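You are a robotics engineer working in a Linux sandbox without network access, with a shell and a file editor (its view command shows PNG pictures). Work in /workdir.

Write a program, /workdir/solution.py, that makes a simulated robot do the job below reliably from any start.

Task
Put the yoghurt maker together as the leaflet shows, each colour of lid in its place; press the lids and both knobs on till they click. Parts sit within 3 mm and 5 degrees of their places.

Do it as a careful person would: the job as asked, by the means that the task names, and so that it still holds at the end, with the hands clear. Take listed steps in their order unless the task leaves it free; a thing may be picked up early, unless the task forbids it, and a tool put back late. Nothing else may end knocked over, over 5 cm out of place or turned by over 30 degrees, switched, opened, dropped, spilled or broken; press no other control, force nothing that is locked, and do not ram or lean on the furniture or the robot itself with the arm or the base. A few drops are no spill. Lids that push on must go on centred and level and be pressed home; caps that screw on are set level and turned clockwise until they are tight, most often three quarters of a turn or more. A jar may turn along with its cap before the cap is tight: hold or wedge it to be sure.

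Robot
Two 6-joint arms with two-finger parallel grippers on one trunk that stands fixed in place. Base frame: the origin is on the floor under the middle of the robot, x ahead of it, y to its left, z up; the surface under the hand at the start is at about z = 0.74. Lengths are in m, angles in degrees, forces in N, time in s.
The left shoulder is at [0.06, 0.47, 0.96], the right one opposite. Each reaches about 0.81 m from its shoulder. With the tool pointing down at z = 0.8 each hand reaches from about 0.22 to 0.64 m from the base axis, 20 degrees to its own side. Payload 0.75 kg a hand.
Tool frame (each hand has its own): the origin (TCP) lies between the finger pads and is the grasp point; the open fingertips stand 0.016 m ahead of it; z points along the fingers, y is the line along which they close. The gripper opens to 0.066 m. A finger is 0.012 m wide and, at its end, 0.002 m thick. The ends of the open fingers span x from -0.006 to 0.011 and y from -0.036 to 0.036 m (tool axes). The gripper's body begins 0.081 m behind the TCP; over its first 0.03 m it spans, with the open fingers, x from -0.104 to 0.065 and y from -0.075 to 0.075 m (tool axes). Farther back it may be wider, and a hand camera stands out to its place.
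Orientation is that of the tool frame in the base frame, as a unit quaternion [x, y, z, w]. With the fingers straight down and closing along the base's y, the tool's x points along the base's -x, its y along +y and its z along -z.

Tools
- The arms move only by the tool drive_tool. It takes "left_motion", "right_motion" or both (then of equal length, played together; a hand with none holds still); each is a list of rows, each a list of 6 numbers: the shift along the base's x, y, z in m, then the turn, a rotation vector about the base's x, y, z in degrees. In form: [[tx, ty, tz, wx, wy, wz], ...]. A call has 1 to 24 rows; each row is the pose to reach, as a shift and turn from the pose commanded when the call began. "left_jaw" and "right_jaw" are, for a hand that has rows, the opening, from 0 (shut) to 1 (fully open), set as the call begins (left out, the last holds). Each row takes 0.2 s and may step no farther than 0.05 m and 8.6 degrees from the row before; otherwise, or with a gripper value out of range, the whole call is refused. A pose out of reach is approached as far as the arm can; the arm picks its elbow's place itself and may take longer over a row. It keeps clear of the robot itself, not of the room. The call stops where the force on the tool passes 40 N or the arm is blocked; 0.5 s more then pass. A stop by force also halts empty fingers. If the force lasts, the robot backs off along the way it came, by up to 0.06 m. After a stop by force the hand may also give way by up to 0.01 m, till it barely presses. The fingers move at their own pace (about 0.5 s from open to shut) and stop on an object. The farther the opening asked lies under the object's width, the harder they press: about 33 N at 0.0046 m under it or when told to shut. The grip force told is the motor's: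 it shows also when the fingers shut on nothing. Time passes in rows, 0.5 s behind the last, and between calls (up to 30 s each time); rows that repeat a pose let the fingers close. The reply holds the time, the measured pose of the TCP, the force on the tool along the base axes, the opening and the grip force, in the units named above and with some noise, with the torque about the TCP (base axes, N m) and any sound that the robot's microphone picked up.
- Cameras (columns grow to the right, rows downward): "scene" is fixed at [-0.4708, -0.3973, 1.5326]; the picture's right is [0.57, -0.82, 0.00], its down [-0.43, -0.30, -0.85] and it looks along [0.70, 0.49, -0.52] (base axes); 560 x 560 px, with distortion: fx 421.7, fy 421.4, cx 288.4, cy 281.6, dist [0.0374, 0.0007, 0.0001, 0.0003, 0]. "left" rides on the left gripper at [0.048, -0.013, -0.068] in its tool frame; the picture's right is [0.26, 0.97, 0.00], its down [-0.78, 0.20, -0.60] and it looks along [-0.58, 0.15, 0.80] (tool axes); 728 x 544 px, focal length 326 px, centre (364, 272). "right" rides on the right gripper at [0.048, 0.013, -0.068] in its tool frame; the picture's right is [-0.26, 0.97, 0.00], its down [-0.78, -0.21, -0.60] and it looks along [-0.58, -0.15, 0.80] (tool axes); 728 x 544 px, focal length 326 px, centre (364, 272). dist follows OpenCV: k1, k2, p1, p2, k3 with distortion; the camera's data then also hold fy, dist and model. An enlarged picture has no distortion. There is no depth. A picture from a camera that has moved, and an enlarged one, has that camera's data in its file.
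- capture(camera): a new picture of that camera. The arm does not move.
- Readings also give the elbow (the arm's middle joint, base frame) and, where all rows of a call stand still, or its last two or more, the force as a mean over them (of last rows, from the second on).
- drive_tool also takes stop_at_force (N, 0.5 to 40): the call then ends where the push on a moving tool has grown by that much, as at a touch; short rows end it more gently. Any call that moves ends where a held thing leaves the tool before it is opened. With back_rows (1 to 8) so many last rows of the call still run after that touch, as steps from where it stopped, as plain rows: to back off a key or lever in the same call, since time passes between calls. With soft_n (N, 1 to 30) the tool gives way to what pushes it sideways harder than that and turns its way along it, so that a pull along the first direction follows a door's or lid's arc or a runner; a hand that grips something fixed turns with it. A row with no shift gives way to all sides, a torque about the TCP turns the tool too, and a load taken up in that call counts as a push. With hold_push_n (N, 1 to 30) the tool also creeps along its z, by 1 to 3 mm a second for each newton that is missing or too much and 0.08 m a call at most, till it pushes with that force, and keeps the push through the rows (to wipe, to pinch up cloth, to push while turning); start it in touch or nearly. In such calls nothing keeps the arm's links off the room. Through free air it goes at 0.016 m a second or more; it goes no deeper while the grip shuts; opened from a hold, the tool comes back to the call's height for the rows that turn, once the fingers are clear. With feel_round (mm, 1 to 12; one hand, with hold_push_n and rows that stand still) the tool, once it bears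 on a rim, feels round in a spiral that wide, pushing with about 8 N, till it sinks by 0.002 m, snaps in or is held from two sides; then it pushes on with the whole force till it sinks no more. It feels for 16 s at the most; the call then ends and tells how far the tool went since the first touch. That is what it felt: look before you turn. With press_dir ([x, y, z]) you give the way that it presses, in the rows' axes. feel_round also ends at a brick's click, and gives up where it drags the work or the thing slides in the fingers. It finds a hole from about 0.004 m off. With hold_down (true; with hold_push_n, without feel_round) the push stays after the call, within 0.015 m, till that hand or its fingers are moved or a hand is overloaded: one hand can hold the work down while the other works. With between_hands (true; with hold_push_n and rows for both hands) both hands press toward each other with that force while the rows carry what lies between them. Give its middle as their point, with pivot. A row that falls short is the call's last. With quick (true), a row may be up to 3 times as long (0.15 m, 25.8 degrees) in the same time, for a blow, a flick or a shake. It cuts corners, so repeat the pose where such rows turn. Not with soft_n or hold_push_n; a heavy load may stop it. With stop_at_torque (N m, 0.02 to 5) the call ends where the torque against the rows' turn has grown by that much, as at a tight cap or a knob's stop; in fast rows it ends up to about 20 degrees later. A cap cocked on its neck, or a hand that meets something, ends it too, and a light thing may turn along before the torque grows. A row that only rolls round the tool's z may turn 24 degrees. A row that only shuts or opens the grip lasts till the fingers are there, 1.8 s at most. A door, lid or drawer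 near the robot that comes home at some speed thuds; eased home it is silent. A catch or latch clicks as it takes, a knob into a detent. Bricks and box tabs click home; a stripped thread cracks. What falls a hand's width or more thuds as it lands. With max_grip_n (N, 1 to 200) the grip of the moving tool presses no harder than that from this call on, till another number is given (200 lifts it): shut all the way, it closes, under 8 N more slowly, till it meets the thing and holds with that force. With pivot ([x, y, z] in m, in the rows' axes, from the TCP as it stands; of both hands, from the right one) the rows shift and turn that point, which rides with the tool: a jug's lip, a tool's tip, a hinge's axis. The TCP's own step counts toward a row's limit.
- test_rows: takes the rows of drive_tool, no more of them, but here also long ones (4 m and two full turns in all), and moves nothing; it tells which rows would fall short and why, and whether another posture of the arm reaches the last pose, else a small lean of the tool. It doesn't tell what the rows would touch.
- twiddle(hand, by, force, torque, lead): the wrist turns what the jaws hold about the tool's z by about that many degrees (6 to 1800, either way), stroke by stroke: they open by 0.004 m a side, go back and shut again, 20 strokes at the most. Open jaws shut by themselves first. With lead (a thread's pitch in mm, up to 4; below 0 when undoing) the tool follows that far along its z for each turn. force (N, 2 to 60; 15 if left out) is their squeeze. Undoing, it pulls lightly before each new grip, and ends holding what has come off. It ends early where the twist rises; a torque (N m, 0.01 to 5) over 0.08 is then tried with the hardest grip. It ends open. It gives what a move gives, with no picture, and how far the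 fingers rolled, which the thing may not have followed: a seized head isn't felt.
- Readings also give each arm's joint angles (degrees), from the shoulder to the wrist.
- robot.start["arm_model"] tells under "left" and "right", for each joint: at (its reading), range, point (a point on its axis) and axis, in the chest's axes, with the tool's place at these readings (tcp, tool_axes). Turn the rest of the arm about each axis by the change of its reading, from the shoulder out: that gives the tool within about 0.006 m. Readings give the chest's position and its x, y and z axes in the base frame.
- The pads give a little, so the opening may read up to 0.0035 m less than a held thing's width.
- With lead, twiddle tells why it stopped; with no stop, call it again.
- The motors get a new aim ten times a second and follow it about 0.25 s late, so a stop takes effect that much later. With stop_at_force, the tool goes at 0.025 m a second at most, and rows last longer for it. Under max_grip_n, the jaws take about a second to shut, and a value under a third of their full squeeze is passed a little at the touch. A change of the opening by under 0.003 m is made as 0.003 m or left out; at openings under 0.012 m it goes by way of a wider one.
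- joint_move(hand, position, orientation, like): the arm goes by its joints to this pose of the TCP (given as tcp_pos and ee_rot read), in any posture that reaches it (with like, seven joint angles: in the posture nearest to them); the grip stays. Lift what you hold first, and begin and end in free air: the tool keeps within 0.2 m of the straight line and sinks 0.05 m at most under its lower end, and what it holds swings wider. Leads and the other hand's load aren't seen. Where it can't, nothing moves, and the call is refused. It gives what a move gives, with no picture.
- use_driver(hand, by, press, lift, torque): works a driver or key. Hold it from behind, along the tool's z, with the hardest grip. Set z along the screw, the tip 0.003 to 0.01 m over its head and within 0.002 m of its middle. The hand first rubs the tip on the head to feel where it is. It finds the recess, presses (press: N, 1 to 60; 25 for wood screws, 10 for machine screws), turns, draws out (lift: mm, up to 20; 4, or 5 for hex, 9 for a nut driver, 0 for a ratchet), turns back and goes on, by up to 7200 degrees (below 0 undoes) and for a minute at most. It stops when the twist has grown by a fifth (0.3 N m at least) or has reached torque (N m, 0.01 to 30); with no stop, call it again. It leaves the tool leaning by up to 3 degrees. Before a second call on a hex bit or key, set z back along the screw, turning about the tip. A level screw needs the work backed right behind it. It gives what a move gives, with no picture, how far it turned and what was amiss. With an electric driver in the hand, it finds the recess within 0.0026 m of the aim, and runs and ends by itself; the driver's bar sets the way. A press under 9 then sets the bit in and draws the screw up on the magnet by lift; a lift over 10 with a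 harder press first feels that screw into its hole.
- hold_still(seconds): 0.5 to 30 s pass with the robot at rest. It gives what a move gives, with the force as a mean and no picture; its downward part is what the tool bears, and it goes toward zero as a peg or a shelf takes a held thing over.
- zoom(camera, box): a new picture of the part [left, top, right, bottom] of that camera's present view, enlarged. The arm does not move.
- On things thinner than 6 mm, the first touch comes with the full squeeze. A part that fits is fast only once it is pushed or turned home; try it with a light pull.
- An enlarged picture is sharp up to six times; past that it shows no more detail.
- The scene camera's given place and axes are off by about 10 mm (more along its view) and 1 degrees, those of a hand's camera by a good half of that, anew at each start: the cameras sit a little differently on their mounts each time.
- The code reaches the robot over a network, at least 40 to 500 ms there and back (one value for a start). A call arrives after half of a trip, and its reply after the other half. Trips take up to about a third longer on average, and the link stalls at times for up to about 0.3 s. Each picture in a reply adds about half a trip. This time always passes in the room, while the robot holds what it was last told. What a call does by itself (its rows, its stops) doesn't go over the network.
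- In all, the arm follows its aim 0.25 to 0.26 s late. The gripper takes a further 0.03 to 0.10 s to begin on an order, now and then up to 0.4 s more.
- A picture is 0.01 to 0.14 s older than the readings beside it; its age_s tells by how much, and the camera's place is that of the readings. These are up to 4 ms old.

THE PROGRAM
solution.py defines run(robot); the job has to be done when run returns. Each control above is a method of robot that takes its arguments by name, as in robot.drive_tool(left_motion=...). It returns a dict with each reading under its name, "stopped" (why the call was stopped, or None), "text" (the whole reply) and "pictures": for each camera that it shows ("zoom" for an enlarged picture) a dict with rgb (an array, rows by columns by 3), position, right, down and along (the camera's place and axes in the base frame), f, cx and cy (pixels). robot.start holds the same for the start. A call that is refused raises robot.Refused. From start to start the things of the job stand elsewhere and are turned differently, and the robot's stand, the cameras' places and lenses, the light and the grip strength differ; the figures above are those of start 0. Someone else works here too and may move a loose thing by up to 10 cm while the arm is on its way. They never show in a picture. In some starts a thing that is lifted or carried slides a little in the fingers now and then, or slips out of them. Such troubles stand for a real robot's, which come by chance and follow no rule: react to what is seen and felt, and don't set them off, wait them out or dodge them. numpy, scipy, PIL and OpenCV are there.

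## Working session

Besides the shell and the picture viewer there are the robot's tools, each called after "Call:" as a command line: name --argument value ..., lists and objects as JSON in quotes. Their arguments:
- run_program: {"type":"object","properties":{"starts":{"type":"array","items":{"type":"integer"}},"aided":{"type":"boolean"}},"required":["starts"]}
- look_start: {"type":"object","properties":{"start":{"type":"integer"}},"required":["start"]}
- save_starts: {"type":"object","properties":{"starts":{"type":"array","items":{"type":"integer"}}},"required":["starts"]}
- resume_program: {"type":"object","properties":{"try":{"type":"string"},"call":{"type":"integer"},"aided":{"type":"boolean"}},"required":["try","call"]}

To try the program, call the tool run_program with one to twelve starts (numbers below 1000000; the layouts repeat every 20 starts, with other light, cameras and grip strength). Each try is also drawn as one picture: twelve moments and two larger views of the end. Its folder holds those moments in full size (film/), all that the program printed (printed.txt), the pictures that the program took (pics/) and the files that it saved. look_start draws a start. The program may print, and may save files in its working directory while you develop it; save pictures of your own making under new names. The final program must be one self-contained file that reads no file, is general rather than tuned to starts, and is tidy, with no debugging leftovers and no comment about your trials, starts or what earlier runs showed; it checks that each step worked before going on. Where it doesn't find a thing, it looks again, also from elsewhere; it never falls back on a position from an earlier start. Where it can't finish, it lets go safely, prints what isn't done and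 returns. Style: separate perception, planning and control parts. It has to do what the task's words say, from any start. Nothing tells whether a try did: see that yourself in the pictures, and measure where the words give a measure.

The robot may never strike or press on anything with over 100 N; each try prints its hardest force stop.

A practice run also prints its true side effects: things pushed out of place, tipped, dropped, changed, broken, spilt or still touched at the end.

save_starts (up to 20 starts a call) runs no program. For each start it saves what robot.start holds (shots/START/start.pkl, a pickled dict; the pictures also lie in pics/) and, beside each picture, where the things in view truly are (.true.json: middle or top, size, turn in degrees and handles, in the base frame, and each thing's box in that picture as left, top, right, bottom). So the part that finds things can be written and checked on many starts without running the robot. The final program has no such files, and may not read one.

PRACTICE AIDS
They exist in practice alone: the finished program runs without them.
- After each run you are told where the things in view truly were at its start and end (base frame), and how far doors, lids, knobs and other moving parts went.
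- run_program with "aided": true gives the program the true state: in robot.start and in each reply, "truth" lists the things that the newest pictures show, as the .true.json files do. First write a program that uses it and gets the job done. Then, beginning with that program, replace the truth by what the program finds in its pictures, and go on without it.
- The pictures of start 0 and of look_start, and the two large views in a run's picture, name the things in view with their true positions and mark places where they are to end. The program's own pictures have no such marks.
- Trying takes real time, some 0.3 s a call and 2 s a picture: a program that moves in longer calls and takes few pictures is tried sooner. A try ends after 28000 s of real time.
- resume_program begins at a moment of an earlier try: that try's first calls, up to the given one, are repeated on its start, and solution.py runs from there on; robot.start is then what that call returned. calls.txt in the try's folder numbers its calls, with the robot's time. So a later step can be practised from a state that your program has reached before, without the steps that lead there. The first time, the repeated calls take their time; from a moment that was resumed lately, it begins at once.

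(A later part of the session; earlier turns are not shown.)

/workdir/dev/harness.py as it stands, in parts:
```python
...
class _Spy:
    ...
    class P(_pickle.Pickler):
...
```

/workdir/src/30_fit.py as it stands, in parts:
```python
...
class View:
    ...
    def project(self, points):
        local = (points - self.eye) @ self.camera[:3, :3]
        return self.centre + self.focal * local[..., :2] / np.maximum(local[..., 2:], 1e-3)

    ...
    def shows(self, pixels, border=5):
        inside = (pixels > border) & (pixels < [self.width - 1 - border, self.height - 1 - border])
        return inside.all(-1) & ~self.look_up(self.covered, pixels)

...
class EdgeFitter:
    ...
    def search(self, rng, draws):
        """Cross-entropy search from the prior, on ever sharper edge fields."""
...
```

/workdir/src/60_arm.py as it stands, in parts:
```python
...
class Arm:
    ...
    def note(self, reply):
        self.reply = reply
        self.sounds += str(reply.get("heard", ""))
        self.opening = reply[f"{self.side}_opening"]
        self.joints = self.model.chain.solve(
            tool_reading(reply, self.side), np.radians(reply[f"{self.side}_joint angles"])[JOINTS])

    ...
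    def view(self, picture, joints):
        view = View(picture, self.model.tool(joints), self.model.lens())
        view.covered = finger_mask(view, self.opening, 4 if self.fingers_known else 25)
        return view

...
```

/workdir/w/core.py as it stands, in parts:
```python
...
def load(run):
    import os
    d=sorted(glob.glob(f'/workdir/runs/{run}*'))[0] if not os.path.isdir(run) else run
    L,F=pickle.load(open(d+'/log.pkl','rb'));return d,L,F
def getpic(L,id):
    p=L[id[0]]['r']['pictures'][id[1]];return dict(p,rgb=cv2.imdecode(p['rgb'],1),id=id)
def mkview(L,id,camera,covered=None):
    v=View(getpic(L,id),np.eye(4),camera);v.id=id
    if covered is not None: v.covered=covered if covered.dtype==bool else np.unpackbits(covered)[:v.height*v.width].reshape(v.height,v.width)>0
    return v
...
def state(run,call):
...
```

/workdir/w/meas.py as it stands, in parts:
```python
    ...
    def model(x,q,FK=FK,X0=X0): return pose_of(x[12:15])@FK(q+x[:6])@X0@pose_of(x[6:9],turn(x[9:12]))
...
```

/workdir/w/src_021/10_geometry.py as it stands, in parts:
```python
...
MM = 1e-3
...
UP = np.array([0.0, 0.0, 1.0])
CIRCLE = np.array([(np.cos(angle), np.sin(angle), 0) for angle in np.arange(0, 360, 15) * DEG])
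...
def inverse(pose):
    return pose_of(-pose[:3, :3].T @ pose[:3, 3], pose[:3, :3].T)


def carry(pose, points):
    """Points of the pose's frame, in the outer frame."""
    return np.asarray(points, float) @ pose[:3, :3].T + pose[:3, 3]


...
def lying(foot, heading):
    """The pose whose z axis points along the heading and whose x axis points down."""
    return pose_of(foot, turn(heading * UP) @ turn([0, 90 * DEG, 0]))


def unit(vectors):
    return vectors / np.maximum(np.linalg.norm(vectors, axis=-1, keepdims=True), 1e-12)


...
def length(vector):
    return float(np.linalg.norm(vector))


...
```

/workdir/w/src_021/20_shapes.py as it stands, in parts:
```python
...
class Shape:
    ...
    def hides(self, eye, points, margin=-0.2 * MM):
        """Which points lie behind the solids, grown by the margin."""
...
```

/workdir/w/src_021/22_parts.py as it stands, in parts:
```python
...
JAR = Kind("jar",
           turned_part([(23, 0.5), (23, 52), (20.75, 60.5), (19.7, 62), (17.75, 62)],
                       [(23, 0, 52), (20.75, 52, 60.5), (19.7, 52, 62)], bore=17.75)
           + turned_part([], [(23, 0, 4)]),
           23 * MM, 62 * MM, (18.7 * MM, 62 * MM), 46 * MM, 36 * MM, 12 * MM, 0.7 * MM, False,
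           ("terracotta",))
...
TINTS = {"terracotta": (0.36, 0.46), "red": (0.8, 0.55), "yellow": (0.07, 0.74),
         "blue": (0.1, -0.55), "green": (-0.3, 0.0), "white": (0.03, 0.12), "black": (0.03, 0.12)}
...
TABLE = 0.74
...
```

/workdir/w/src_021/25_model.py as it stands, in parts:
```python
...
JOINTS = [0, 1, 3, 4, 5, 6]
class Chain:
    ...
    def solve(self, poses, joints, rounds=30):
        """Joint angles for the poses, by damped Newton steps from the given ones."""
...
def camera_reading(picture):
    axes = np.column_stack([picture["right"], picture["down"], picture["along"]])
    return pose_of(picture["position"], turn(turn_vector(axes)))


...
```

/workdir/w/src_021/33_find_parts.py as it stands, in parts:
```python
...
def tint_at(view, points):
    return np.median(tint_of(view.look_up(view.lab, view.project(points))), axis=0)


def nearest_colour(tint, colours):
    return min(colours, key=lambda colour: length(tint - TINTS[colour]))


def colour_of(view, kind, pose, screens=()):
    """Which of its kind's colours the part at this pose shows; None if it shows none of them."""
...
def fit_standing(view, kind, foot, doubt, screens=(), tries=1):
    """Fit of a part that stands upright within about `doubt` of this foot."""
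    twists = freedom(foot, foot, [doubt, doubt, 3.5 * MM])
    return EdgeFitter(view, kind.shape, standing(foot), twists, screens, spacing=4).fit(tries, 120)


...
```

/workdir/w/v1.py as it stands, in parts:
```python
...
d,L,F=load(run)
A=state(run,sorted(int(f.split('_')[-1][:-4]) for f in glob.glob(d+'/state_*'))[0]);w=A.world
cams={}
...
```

```bash
cd /workdir && sed -n '/^\[ 470 /,/^\[ 985 /p' runs/023_start4/log.txt | grep -E "part jar|bar|TROUBLE|=====|sighted|truth" | cut -c1-210 | head -70
```

```text
[ 470  887.3] bar [ 593.  -213.5  767. ] 60.00 [[(0.54, 57), (0.56, 50), (0.58, 57), (0.63, 61), (0.9, 53), (0.52, 48)], [(0.83, 86), (0.75, 85), (0.71, 99), (0.83, 111), (0.77, 109), (0.77, 104)]]
[ 470  887.3] bar [335.   17.5 767. ] 90.00 [[(0.22, 21), (0.15, 23), (0.26, 21), (0.33, 13), (0.22, 4), (0.46, 19)], [(0.15, 22), (0.79, 15), (0.27, 19), (0.27, 22), (0.1, 7), (0.16, 16)]]
[ 470  887.3] bar [ 309.5 -158.   767. ] 90.00 [[(0.24, 20)], [(0.24, 19)]]
[ 470  887.3] bar [ 311. -338.  767.] 90.00 [[(0.21, 26), (0.14, 19)], [(0.47, 23), (0.2, 19)]]
[ 470  887.3] ===== jar 3 terracotta right tilt TURN from [ 606.1  -190.15  769.88] spot [ 0.52 -0.36  0.74]
[ 472  914.6] sighted 0.86 245 [ 1.02  1.38 -1.73] 768.16 terracotta
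[ 484  929.7]       truth stoneware jar [ 591. -220.  878.] tilt 90 yaw 149.00
[ 485  933.9]       truth stoneware jar [ 570. -297.  886.] tilt 75 yaw 94.00
[ 486  938.1]       truth stoneware jar [ 532. -439.  904.] tilt 27 yaw 6.00
[ 490  950.6]       truth stoneware jar [ 520. -358.  788.] tilt 0 yaw -8.00
[ 494  955.8] ===== jar 3 terracotta right tilt TURN from [363.17  46.99 771.3 ] spot [ 0.71 -0.31  0.76]
[ 498  972.4] sighted 0.43 64 [  4.99 -65.75   5.81] 777.11 None
[ 500  974.7] TROUBLE the jar has gone from its place
[ 527 1009.6] part jar terracotta [ 523.38 -356.79  743.37] 0.77
[ 527 1009.6] bar [335.   23.5 767. ] 90.00 [[(0.21, 21), (0.28, 38), (0.26, 21), (0.35, 16), (0.39, 14)], [(0.16, 23), (0.31, 29), (0.24, 18), (0.28, 21), (0.15, 15)]]
[ 527 1009.6] bar [ 246.5 -137.   767. ] 90.00 [[(0.3, 24)], [(0.25, 32)]]
[ 527 1009.6] bar [246.5 -23.  767. ] 90.00 [[(0.35, 27), (0.28, 37), (0.16, 17), (0.44, 11)], [(0.22, 27), (0.43, 36), (0.21, 9), (0.2, 18)]]
[ 527 1009.6] bar [249.5  77.5 767. ] 90.00 [[(0.47, 41), (0.21, 30)], [(0.45, 39), (0.22, 19)]]
[ 552 1058.1] part jar terracotta [ 523.43 -356.9   743.97] 0.82
[ 552 1058.1] bar [333.5  19.  767. ] 90.00 [[(0.26, 30), (0.18, 29), (0.2, 20), (0.25, 24), (0.15, 20), (0.42, 20)], [(0.15, 25), (0.23, 25), (0.17, 24), (0.13, 20), (0.25, 19), (0.22, 17)]]
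[ 552 1058.1] bar [252.5 425.5 767. ] 90.00 [[(0.35, 9), (0.33, 6)], [(0.29, 13), (0.14, 8)]]
[ 552 1058.1] bar [197. 109. 767.] 90.00 [[(0.49, 18), (0.28, 20), (0.52, 15)], [(0.23, 25), (0.2, 17), (0.21, 20)]]
[ 552 1058.1] bar [249.5  82.  767. ] 90.00 [[(0.74, 34), (0.47, 41), (0.18, 25)], [(0.3, 38), (0.46, 41), (0.23, 20)]]
[ 552 1058.1] ===== jar 3 terracotta left tilt TURN from [251.43  46.96 756.2 ] spot [ 0.38 -0.08  0.76]
[ 556 1094.9] sighted 0.32 55 [-5.41 69.61 -0.88] 755.32 terracotta
[ 558 1097.5] TROUBLE the jar has gone from its place
[ 585 1134.5] part jar terracotta [ 523.7  -356.53  743.01] 0.81
[ 585 1134.5] bar [336.5  34.  767. ] 90.00 [[(0.21, 19), (0.3, 26), (0.22, 28), (0.48, 16), (0.35, 14)], [(0.23, 17), (0.17, 22), (0.34, 29), (0.29, 23), (0.15, 16)]]
[ 585 1134.5] bar [243.5 -30.5 767. ] 90.00 [[(0.39, 38), (0.21, 19), (0.21, 28), (0.15, 13), (0.36, 9)], [(0.57, 39), (0.27, 33), (0.29, 24), (0.32, 12), (0.22, 20)]]
[ 585 1134.5] bar [200.   50.5 767. ] 90.00 [[(0.26, 22), (0.26, 37), (0.11, 13), (0.32, 23)], [(0.31, 38), (0.27, 26), (0.17, 12), (0.26, 32)]]
[ 585 1134.5] bar [240.5  83.5 767. ] 90.00 [[(0.23, 32), (0.39, 31), (0.38, 45)], [(0.31, 31), (0.2, 26), (0.34, 28)]]
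[ 610 1186.3] part jar terracotta [ 523.6  -356.84  743.85] 0.83
[ 610 1186.3] bar [239. 169. 767.] 90.00 [[(0.33, 23), (0.36, 32), (0.38, 19)], [(0.17, 23), (0.3, 48), (0.3, 27)]]
[ 610 1186.3] bar [239.  233.5 767. ] 90.00 [[(0.38, 29), (0.43, 16)], [(0.34, 45), (0.26, 20)]]
[ 610 1186.3] bar [239.  467.5 767. ] 90.00 [[(0.17, 8)], [(0.15, 14)]]
[ 610 1186.3] bar [336.5  32.5 767. ] 90.00 [[(0.25, 27), (0.3, 30), (0.2, 19), (0.38, 15), (0.24, 22), (0.27, 24)], [(0.19, 26), (0.26, 25), (0.15, 24), (0.73, 16), (0.24, 18), (0.16, 20)]]
[ 610 1186.3] ===== jar 3 terracotta right tilt TURN from [364.19  63.29 770.19] spot [ 0.71 -0.31  0.76]
[ 614 1223.2] sighted 0.41 61 [  3.79 -70.8    5.54] 775.73 None
[ 616 1225.6] TROUBLE the jar has gone from its place
[ 643 1260.3] part jar terracotta [ 523.34 -356.86  743.4 ] 0.80
[ 643 1260.3] bar [335.  25. 767.] 90.00 [[(0.15, 15), (0.15, 20), (0.21, 18), (0.49, 17), (0.38, 14)], [(0.11, 17), (0.27, 21), (0.26, 19), (0.22, 18), (0.14, 13)]]
[ 643 1260.3] bar [248.   80.5 767. ] 90.00 [[(0.49, 39), (0.33, 39)], [(0.41, 40), (0.23, 20)]]
[ 643 1260.3] bar [ 246.5 -144.5  767. ] 90.00 [[(0.19, 15)], [(0.24, 32)]]
[ 643 1260.3] bar [246.5 187.  767. ] 90.00 [[(0.32, 13)], [(0.23, 28)]]
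[ 669 1313.2] part jar terracotta [ 523.44 -356.91  744.06] 0.84
[ 669 1313.2] bar [333.5  22.  767. ] 90.00 [[(0.23, 23), (0.21, 33), (0.22, 23), (0.21, 20), (0.17, 25), (0.17, 22)], [(0.18, 31), (0.24, 26), (0.14, 21), (0.16, 24), (0.18, 17), (0.27, 21)]]
[ 669 1313.2] bar [248.   80.5 767. ] 90.00 [[(0.47, 30), (0.49, 39), (0.33, 39)], [(0.29, 39), (0.41, 40), (0.23, 20)]]
[ 669 1313.2] bar [252.5 416.5 767. ] 90.00 [[(0.37, 7)], [(0.13, 7)]]
[ 669 1313.2] bar [248. 187. 767.] 90.00 [[(0.4, 16)], [(0.26, 29)]]
[ 694 1367.1] part jar terracotta [ 523.35 -357.28  744.19] 0.84
[ 694 1367.1] bar [335.  31. 767.] 90.00 [[(0.27, 33), (0.21, 31), (0.22, 22), (0.22, 21), (0.42, 14), (0.22, 20)], [(0.13, 23), (0.22, 25), (0.14, 20), (0.17, 26), (0.7, 16), (0.15, 20)]]
[ 694 1367.1] bar [248. 235. 767.] 90.00 [[(0.28, 18), (0.3, 19)], [(0.35, 17), (0.26, 30)]]
[ 694 1367.1] bar [252.5 416.5 767. ] 90.00 [[(0.37, 7)], [(0.13, 7)]]
[ 694 1367.1] bar [297.5 221.5 767. ] 90.00 [[(0.23, 26), (0.29, 19), (0.25, 29), (0.18, 23), (0.27, 17), (0.32, 19)], [(0.21, 27), (0.24, 25), (0.24, 21), (0.2, 15), (0.13, 16), (0.22, 26)]]
[ 694 1367.1] ===== jar 3 terracotta right tilt 0.00 from [ 523.35 -357.28  744.19] spot [ 0.35 -0.06  0.74]
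[ 697 1402.3] sighted 0.86 283 [-0.6   1.31  0.79] 744.98 terracotta
[ 708 1422.4]       truth stoneware jar [352. -63. 780.] tilt 0 yaw 33.00
[ 711 1426.8] ===== jar 3 terracotta left tilt 12.00 from [348.91 -65.19 740.  ] spot None
[ 714 1434.8] sighted 0.77 263 [ 0.11  1.09 -1.98] 738.02 terracotta
[ 734 1461.5]       truth stoneware jar [509.  89. 801.] tilt 0 yaw 56.00
[ 738 1465.1] TROUBLE no way was found to fit the jar 4
[ 765 1499.6] bar [248.  -21.5 767. ] 90.00 [[(0.28, 21), (0.26, 23), (0.11, 11), (0.33, 8)], [(0.19, 23), (0.26, 32), (0.23, 11), (0.19, 17)]]
[ 765 1499.6] bar [198.5  56.5 767. ] 90.00 [[(0.19, 15), (0.47, 29), (0.35, 26)], [(0.22, 16), (0.28, 34), (0.2, 24)]]
[ 765 1499.6] bar [335.   29.5 767. ] 90.00 [[(0.25, 17), (0.26, 20), (0.5, 15), (0.39, 16)], [(0.2, 17), (0.26, 18), (0.34, 22), (0.14, 14)]]
[ 765 1499.6] bar [ 308. -161.  767.] 90.00 [[(0.23, 20), (0.2, 20)], [(0.21, 16), (0.35, 19)]]
[ 790 1550.3] bar [198.5  20.5 767. ] 90.00 [[(0.38, 12), (0.34, 28), (0.36, 29), (0.15, 15)], [(0.43, 39), (0.23, 29), (0.29, 30), (0.14, 8)]]
[ 790 1550.3] bar [333.5  19.  767. ] 90.00 [[(0.22, 26), (0.26, 19), (0.27, 24), (0.24, 24), (0.15, 22), (0.24, 20)], [(0.21, 31), (0.21, 18), (0.15, 20), (0.17, 27), (0.2, 17), (0.25, 18)]]
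[ 790 1550.3] bar [251.  413.5 767. ] 90.00 [[(0.33, 6)], [(0.14, 7)]]
[ 790 1550.3] bar [248.   7. 767.] 90.00 [[(0.35, 23), (0.33, 28), (0.11, 14)], [(0.22, 27), (0.19, 26), (0.23, 14)]]
[ 816 1611.4] bar [198.5  38.5 767. ] 90.00 [[(0.3, 18), (0.29, 23), (0.35, 27), (0.07, 8), (0.21, 15)], [(0.17, 18), (0.21, 27), (0.22, 28), (0.23, 15), (0.41, 13)]]
```

```bash
cd /workdir && rm -f w/a.png && cat > w/v2.py <<'E'
from core import *
import sys
run,a,b=sys.argv[1],int(sys.argv[2]),int(sys.argv[3]);P=np.array(eval(sys.argv[4]))*MM
d,L,F=load(run)
A=state(run,sorted(int(f.split('_')[-1][:-4]) for f in glob.glob(d+'/state_*'))[0]);arms={x.side:x for x in A.surveyor.arms}
ims=[]
for i in range(a,b):
    if L[i]['name']!='capture':continue
    side=list(L[i]['r']['pictures'])[0];arm=arms[side];pic=getpic(L,(i,side))
    q=arm.model.chain.solve(camera_reading(pic)@inverse(arm.model.mount),np.radians(L[i]['r'].get(side+'_joint angles',L[i-1]['r'][side+'_joint angles']))[JOINTS])
    arm.opening=.066;v=arm.view(pic,q);u=v.project(P)
    if not((u>-20).all() and (u<[750,560]).all()):continue
    im=v.rgb.copy();cv2.circle(im,tuple(map(int,u)),45,(0,255,0),2);cv2.putText(im,f'{i} {side}',(10,30),0,1,(255,255,0),2)
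    f=fit_standing(v,JAR,np.r_[P[:2],TABLE],2.5*MM);print(i,side,u,v.shows(u,20),round(f.support,2),f.matched,colour_of(v,JAR,f.pose),'elev',np.degrees(np.arcsin(unit(v.eye-P)[2])).round())
    ims.append(cv2.resize(im,(400,300),interpolation=cv2.INTER_AREA))
ims=ims[:12];ims+=[0*ims[0]]*(-len(ims)%4)
cv2.imwrite('w/a.png',np.vstack([np.hstack(ims[k:k+4]) for k in range(0,len(ims),4)])[...,::-1])
E
python3 w/v2.py 023_start4 660 740 "(785,-417,802)"
```

```text
665 right [219.53 291.6 ] False 0.75 18 None elev 39.0
667 right [ 49.38 402.24] False 0.0 0 None elev 27.0
673 right [ 77.18 398.47] False 0.0 0 None elev 18.0
675 right [175.16 379.51] False 0.0 0 None elev 22.0
677 right [221.22 349.69] False 0.0 0 None elev 27.0
679 right [365.7  311.89] True 0.72 79 None elev 34.0
681 right [357.46 370.07] True 0.64 45 terracotta elev 24.0
683 right [296.5  412.05] True 0.7 39 None elev 18.0
686 left [424.05 442.17] True 0.67 30 None elev 15.0
688 left [347.61 430.75] True 0.63 29 terracotta elev 16.0
690 left [381.1  446.07] True 0.71 30 None elev 13.0
692 left [159.32 433.92] True 0.58 21 terracotta elev 12.0
694 left [ 98.86 416.38] False 0.0 0 None elev 13.0
697 right [299.02 477.52] True 0.74 79 terracotta elev 21.0
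714 left [408.14 491.45] True 0.77 41 None elev 9.0
728 left [170.68 420.2 ] True 0.25 13 None elev 14.0
738 left [156.33 443.09] True 0.69 36 None elev 12.0
```

View /workdir/w/a.png

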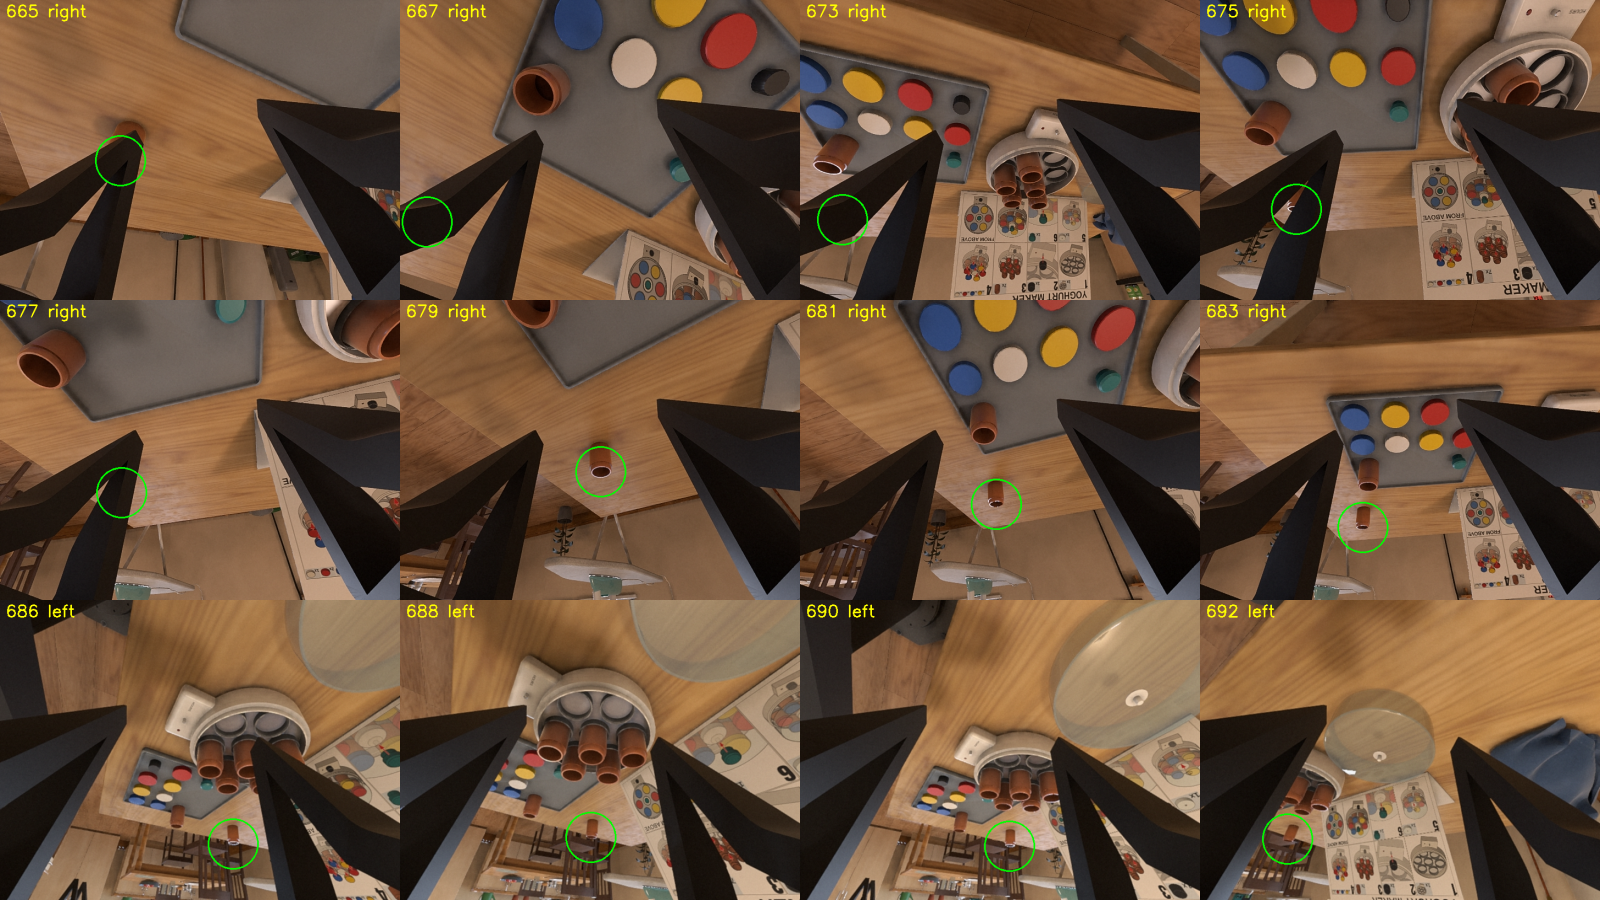

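```bash
cd /workdir && cat > w/b1.py <<'E'
import glob,re,ast
rows=[]
for d in sorted(glob.glob('runs/02[03]_*')):
    L=open(d+'/log.txt').read().split('\n');lying=[]
    for l in L:
        m=re.search(r'truth stoneware jar \[(.*)\] tilt (\d+)',l)
        if m and int(m[2])>80:lying.append([float(x) for x in m[1].split()])
    if '020' in d:lying.append([242,-43,763])
    for l in L:
        m=re.search(r'\] bar \[(.*?)\] [\d.]+ (\[\[.*)',l)
        if not m:continue
        p=[float(x) for x in m[1].split()];W=ast.literal_eval(m[2])
        real=any(q[2]<775 and (p[0]-q[0])**2+(p[1]-q[1])**2<22**2 for q in lying)
        w=max(W,key=lambda w:sum(s*n/(n+5) for s,n in w))
        n=sum(k for s,k in w);tot=sum(k/s for s,k in w if s)
        rows.append((real,round(n/max(tot,1),2),n,round(max([s*k/(k+5) for s,k in w],default=0),2)))
print('real ',sorted(set(r[1:] for r in rows if r[0]))[:60])
print('false',sorted(set(r[1:] for r in rows if not r[0]))[::-1][:25],sum(not r[0] for r in rows))
E
python3 w/b1.py
cat > w/c2.py <<'E'
from core import *
import sys
out=Counter()
def band(view,pose,bands):
    P=carry(pose,np.vstack([r*JAR.radius*CIRCLE+z*JAR.height*UP for r,z in bands]));seen=view.shows(view.project(P));b=inverse(pose)
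    seen&=~JAR.shape.hides(carry(b,view.eye),carry(b,P),-.5*MM)
    return seen.sum()>=6 and nearest_colour(tint_at(view,P[seen]),TINTS)=='terracotta'
for run in sys.argv[1:]:
    d,L,F=load(run);J=[np.array(t['centre']) for l in L if 'truth' in l['r'] for t in (l['r']['truth'] if isinstance(l['r']['truth'],list) else l['r']['truth']['things']) if 'stoneware' in t['name'] and t['centre'][2]<.779 and t.get('tilt',0)<5]
    J=np.unique(np.round(J,3),axis=0);v=None;cov={}
    for f in F:
        if f['covered'] is not None:cov[f['id']]=f['covered']
        ft=f['fit']
        if len(f['shape']['rings'])!=5 or f['twists'].shape[1]!=3 or ft['support']<.4 or ft['matched']<20 or ft['pose'][2,3]>.76:continue
        if v is None or v.id!=f['id']:v=mkview(L,f['id'],f['camera'],cov[f['id']])
        real=np.linalg.norm(J[:,:2]-ft['pose'][:2,3],axis=1).min()<.012 and ft['support']>.55
        a=band(v,ft['pose'],[(0.81,1),(0.77,.9),(0.77,.8)]);b=band(v,ft['pose'],[(1,.3),(1,.6)])
        out[('real' if real else 'other','near' if length(v.eye-ft['pose'][:3,3])<.36 else 'far',bool(a),bool(b))]+=1
for k in sorted(out):print(k,out[k])
E
python3 w/c2.py 023_start4 023_start15 022_start24 022_start29 021_start35 021_start33
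```

```text
real  [(0.66, 343, 0.79), (0.69, 483, 0.83), (0.7, 436, 0.74), (0.71, 303, 0.75), (0.72, 376, 0.79), (0.72, 468, 0.86), (0.73, 470, 0.77), (0.73, 530, 0.85), (0.74, 185, 0.83), (0.74, 455, 0.77), (0.74, 466, 0.81), (0.74, 477, 0.86), (0.74, 500, 0.77), (0.75, 391, 0.8), (0.76, 447, 0.82), (0.76, 483, 0.81), (0.77, 492, 0.83), (0.77, 532, 0.81), (0.77, 573, 0.86), (0.77, 594, 0.79), (0.78, 214, 0.75), (0.78, 305, 0.8), (0.79, 383, 0.76), (0.8, 446, 0.84), (0.8, 471, 0.81), (0.8, 538, 0.83), (0.81, 365, 0.8), (0.81, 391, 0.8), (0.81, 463, 0.84), (0.81, 525, 0.85), (0.82, 468, 0.82), (0.82, 481, 0.85), (0.82, 491, 0.82), (0.82, 592, 0.81), (0.82, 608, 0.81), (0.83, 346, 0.83), (0.85, 523, 0.84), (0.86, 140, 0.81), (0.89, 288, 0.89)]
false [(0.79, 11, 0.54), (0.73, 16, 0.56), (0.68, 15, 0.51), (0.64, 29, 0.55), (0.59, 22, 0.48), (0.57, 27, 0.48), (0.56, 19, 0.44), (0.54, 42, 0.52), (0.54, 21, 0.44), (0.52, 109, 0.5), (0.51, 182, 0.56), (0.5, 63, 0.47), (0.5, 54, 0.57), (0.5, 30, 0.46), (0.49, 18, 0.38), (0.49, 17, 0.38), (0.48, 159, 0.5), (0.48, 127, 0.45), (0.48, 28, 0.42), (0.47, 102, 0.54), (0.47, 96, 0.57), (0.47, 52, 0.48), (0.47, 18, 0.37), (0.47, 17, 0.36), (0.46, 56, 0.43)] 185
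('other', 'far', False, False) 40
('other', 'far', False, True) 58
('other', 'far', True, True) 78
('other', 'near', False, False) 309
('other', 'near', True, False) 7
('other', 'near', True, True) 20
('real', 'far', False, True) 88
('real', 'far', True, False) 3
('real', 'far', True, True) 265
('real', 'near', False, False) 13
('real', 'near', False, True) 2
('real', 'near', True, False) 288
('real', 'near', True, True) 321
```

```bash
cd /workdir && ls && wc -l src/*.py && cat dev/build.sh
```

```text
__pycache__
dev
exp
pics
runs
shots
solution.py
src
start0
w
    13 src/00_head.py
   111 src/10_geometry.py
    86 src/20_shapes.py
   131 src/22_parts.py
   134 src/25_model.py
   207 src/30_fit.py
   162 src/32_find.py
   201 src/33_find_parts.py
    75 src/35_calibration.py
   142 src/40_world.py
   216 src/45_plan.py
    74 src/47_righting.py
   179 src/60_arm.py
   213 src/70_survey.py
   372 src/80_job.py
  2316 total
#!/bin/bash
# usage: dev/build.sh [extra files]  -> solution.py with the harness
cd /workdir; cat src/*.py "$@" dev/harness.py > solution.py; python3 -m py_compile solution.py && wc -l solution.py
```

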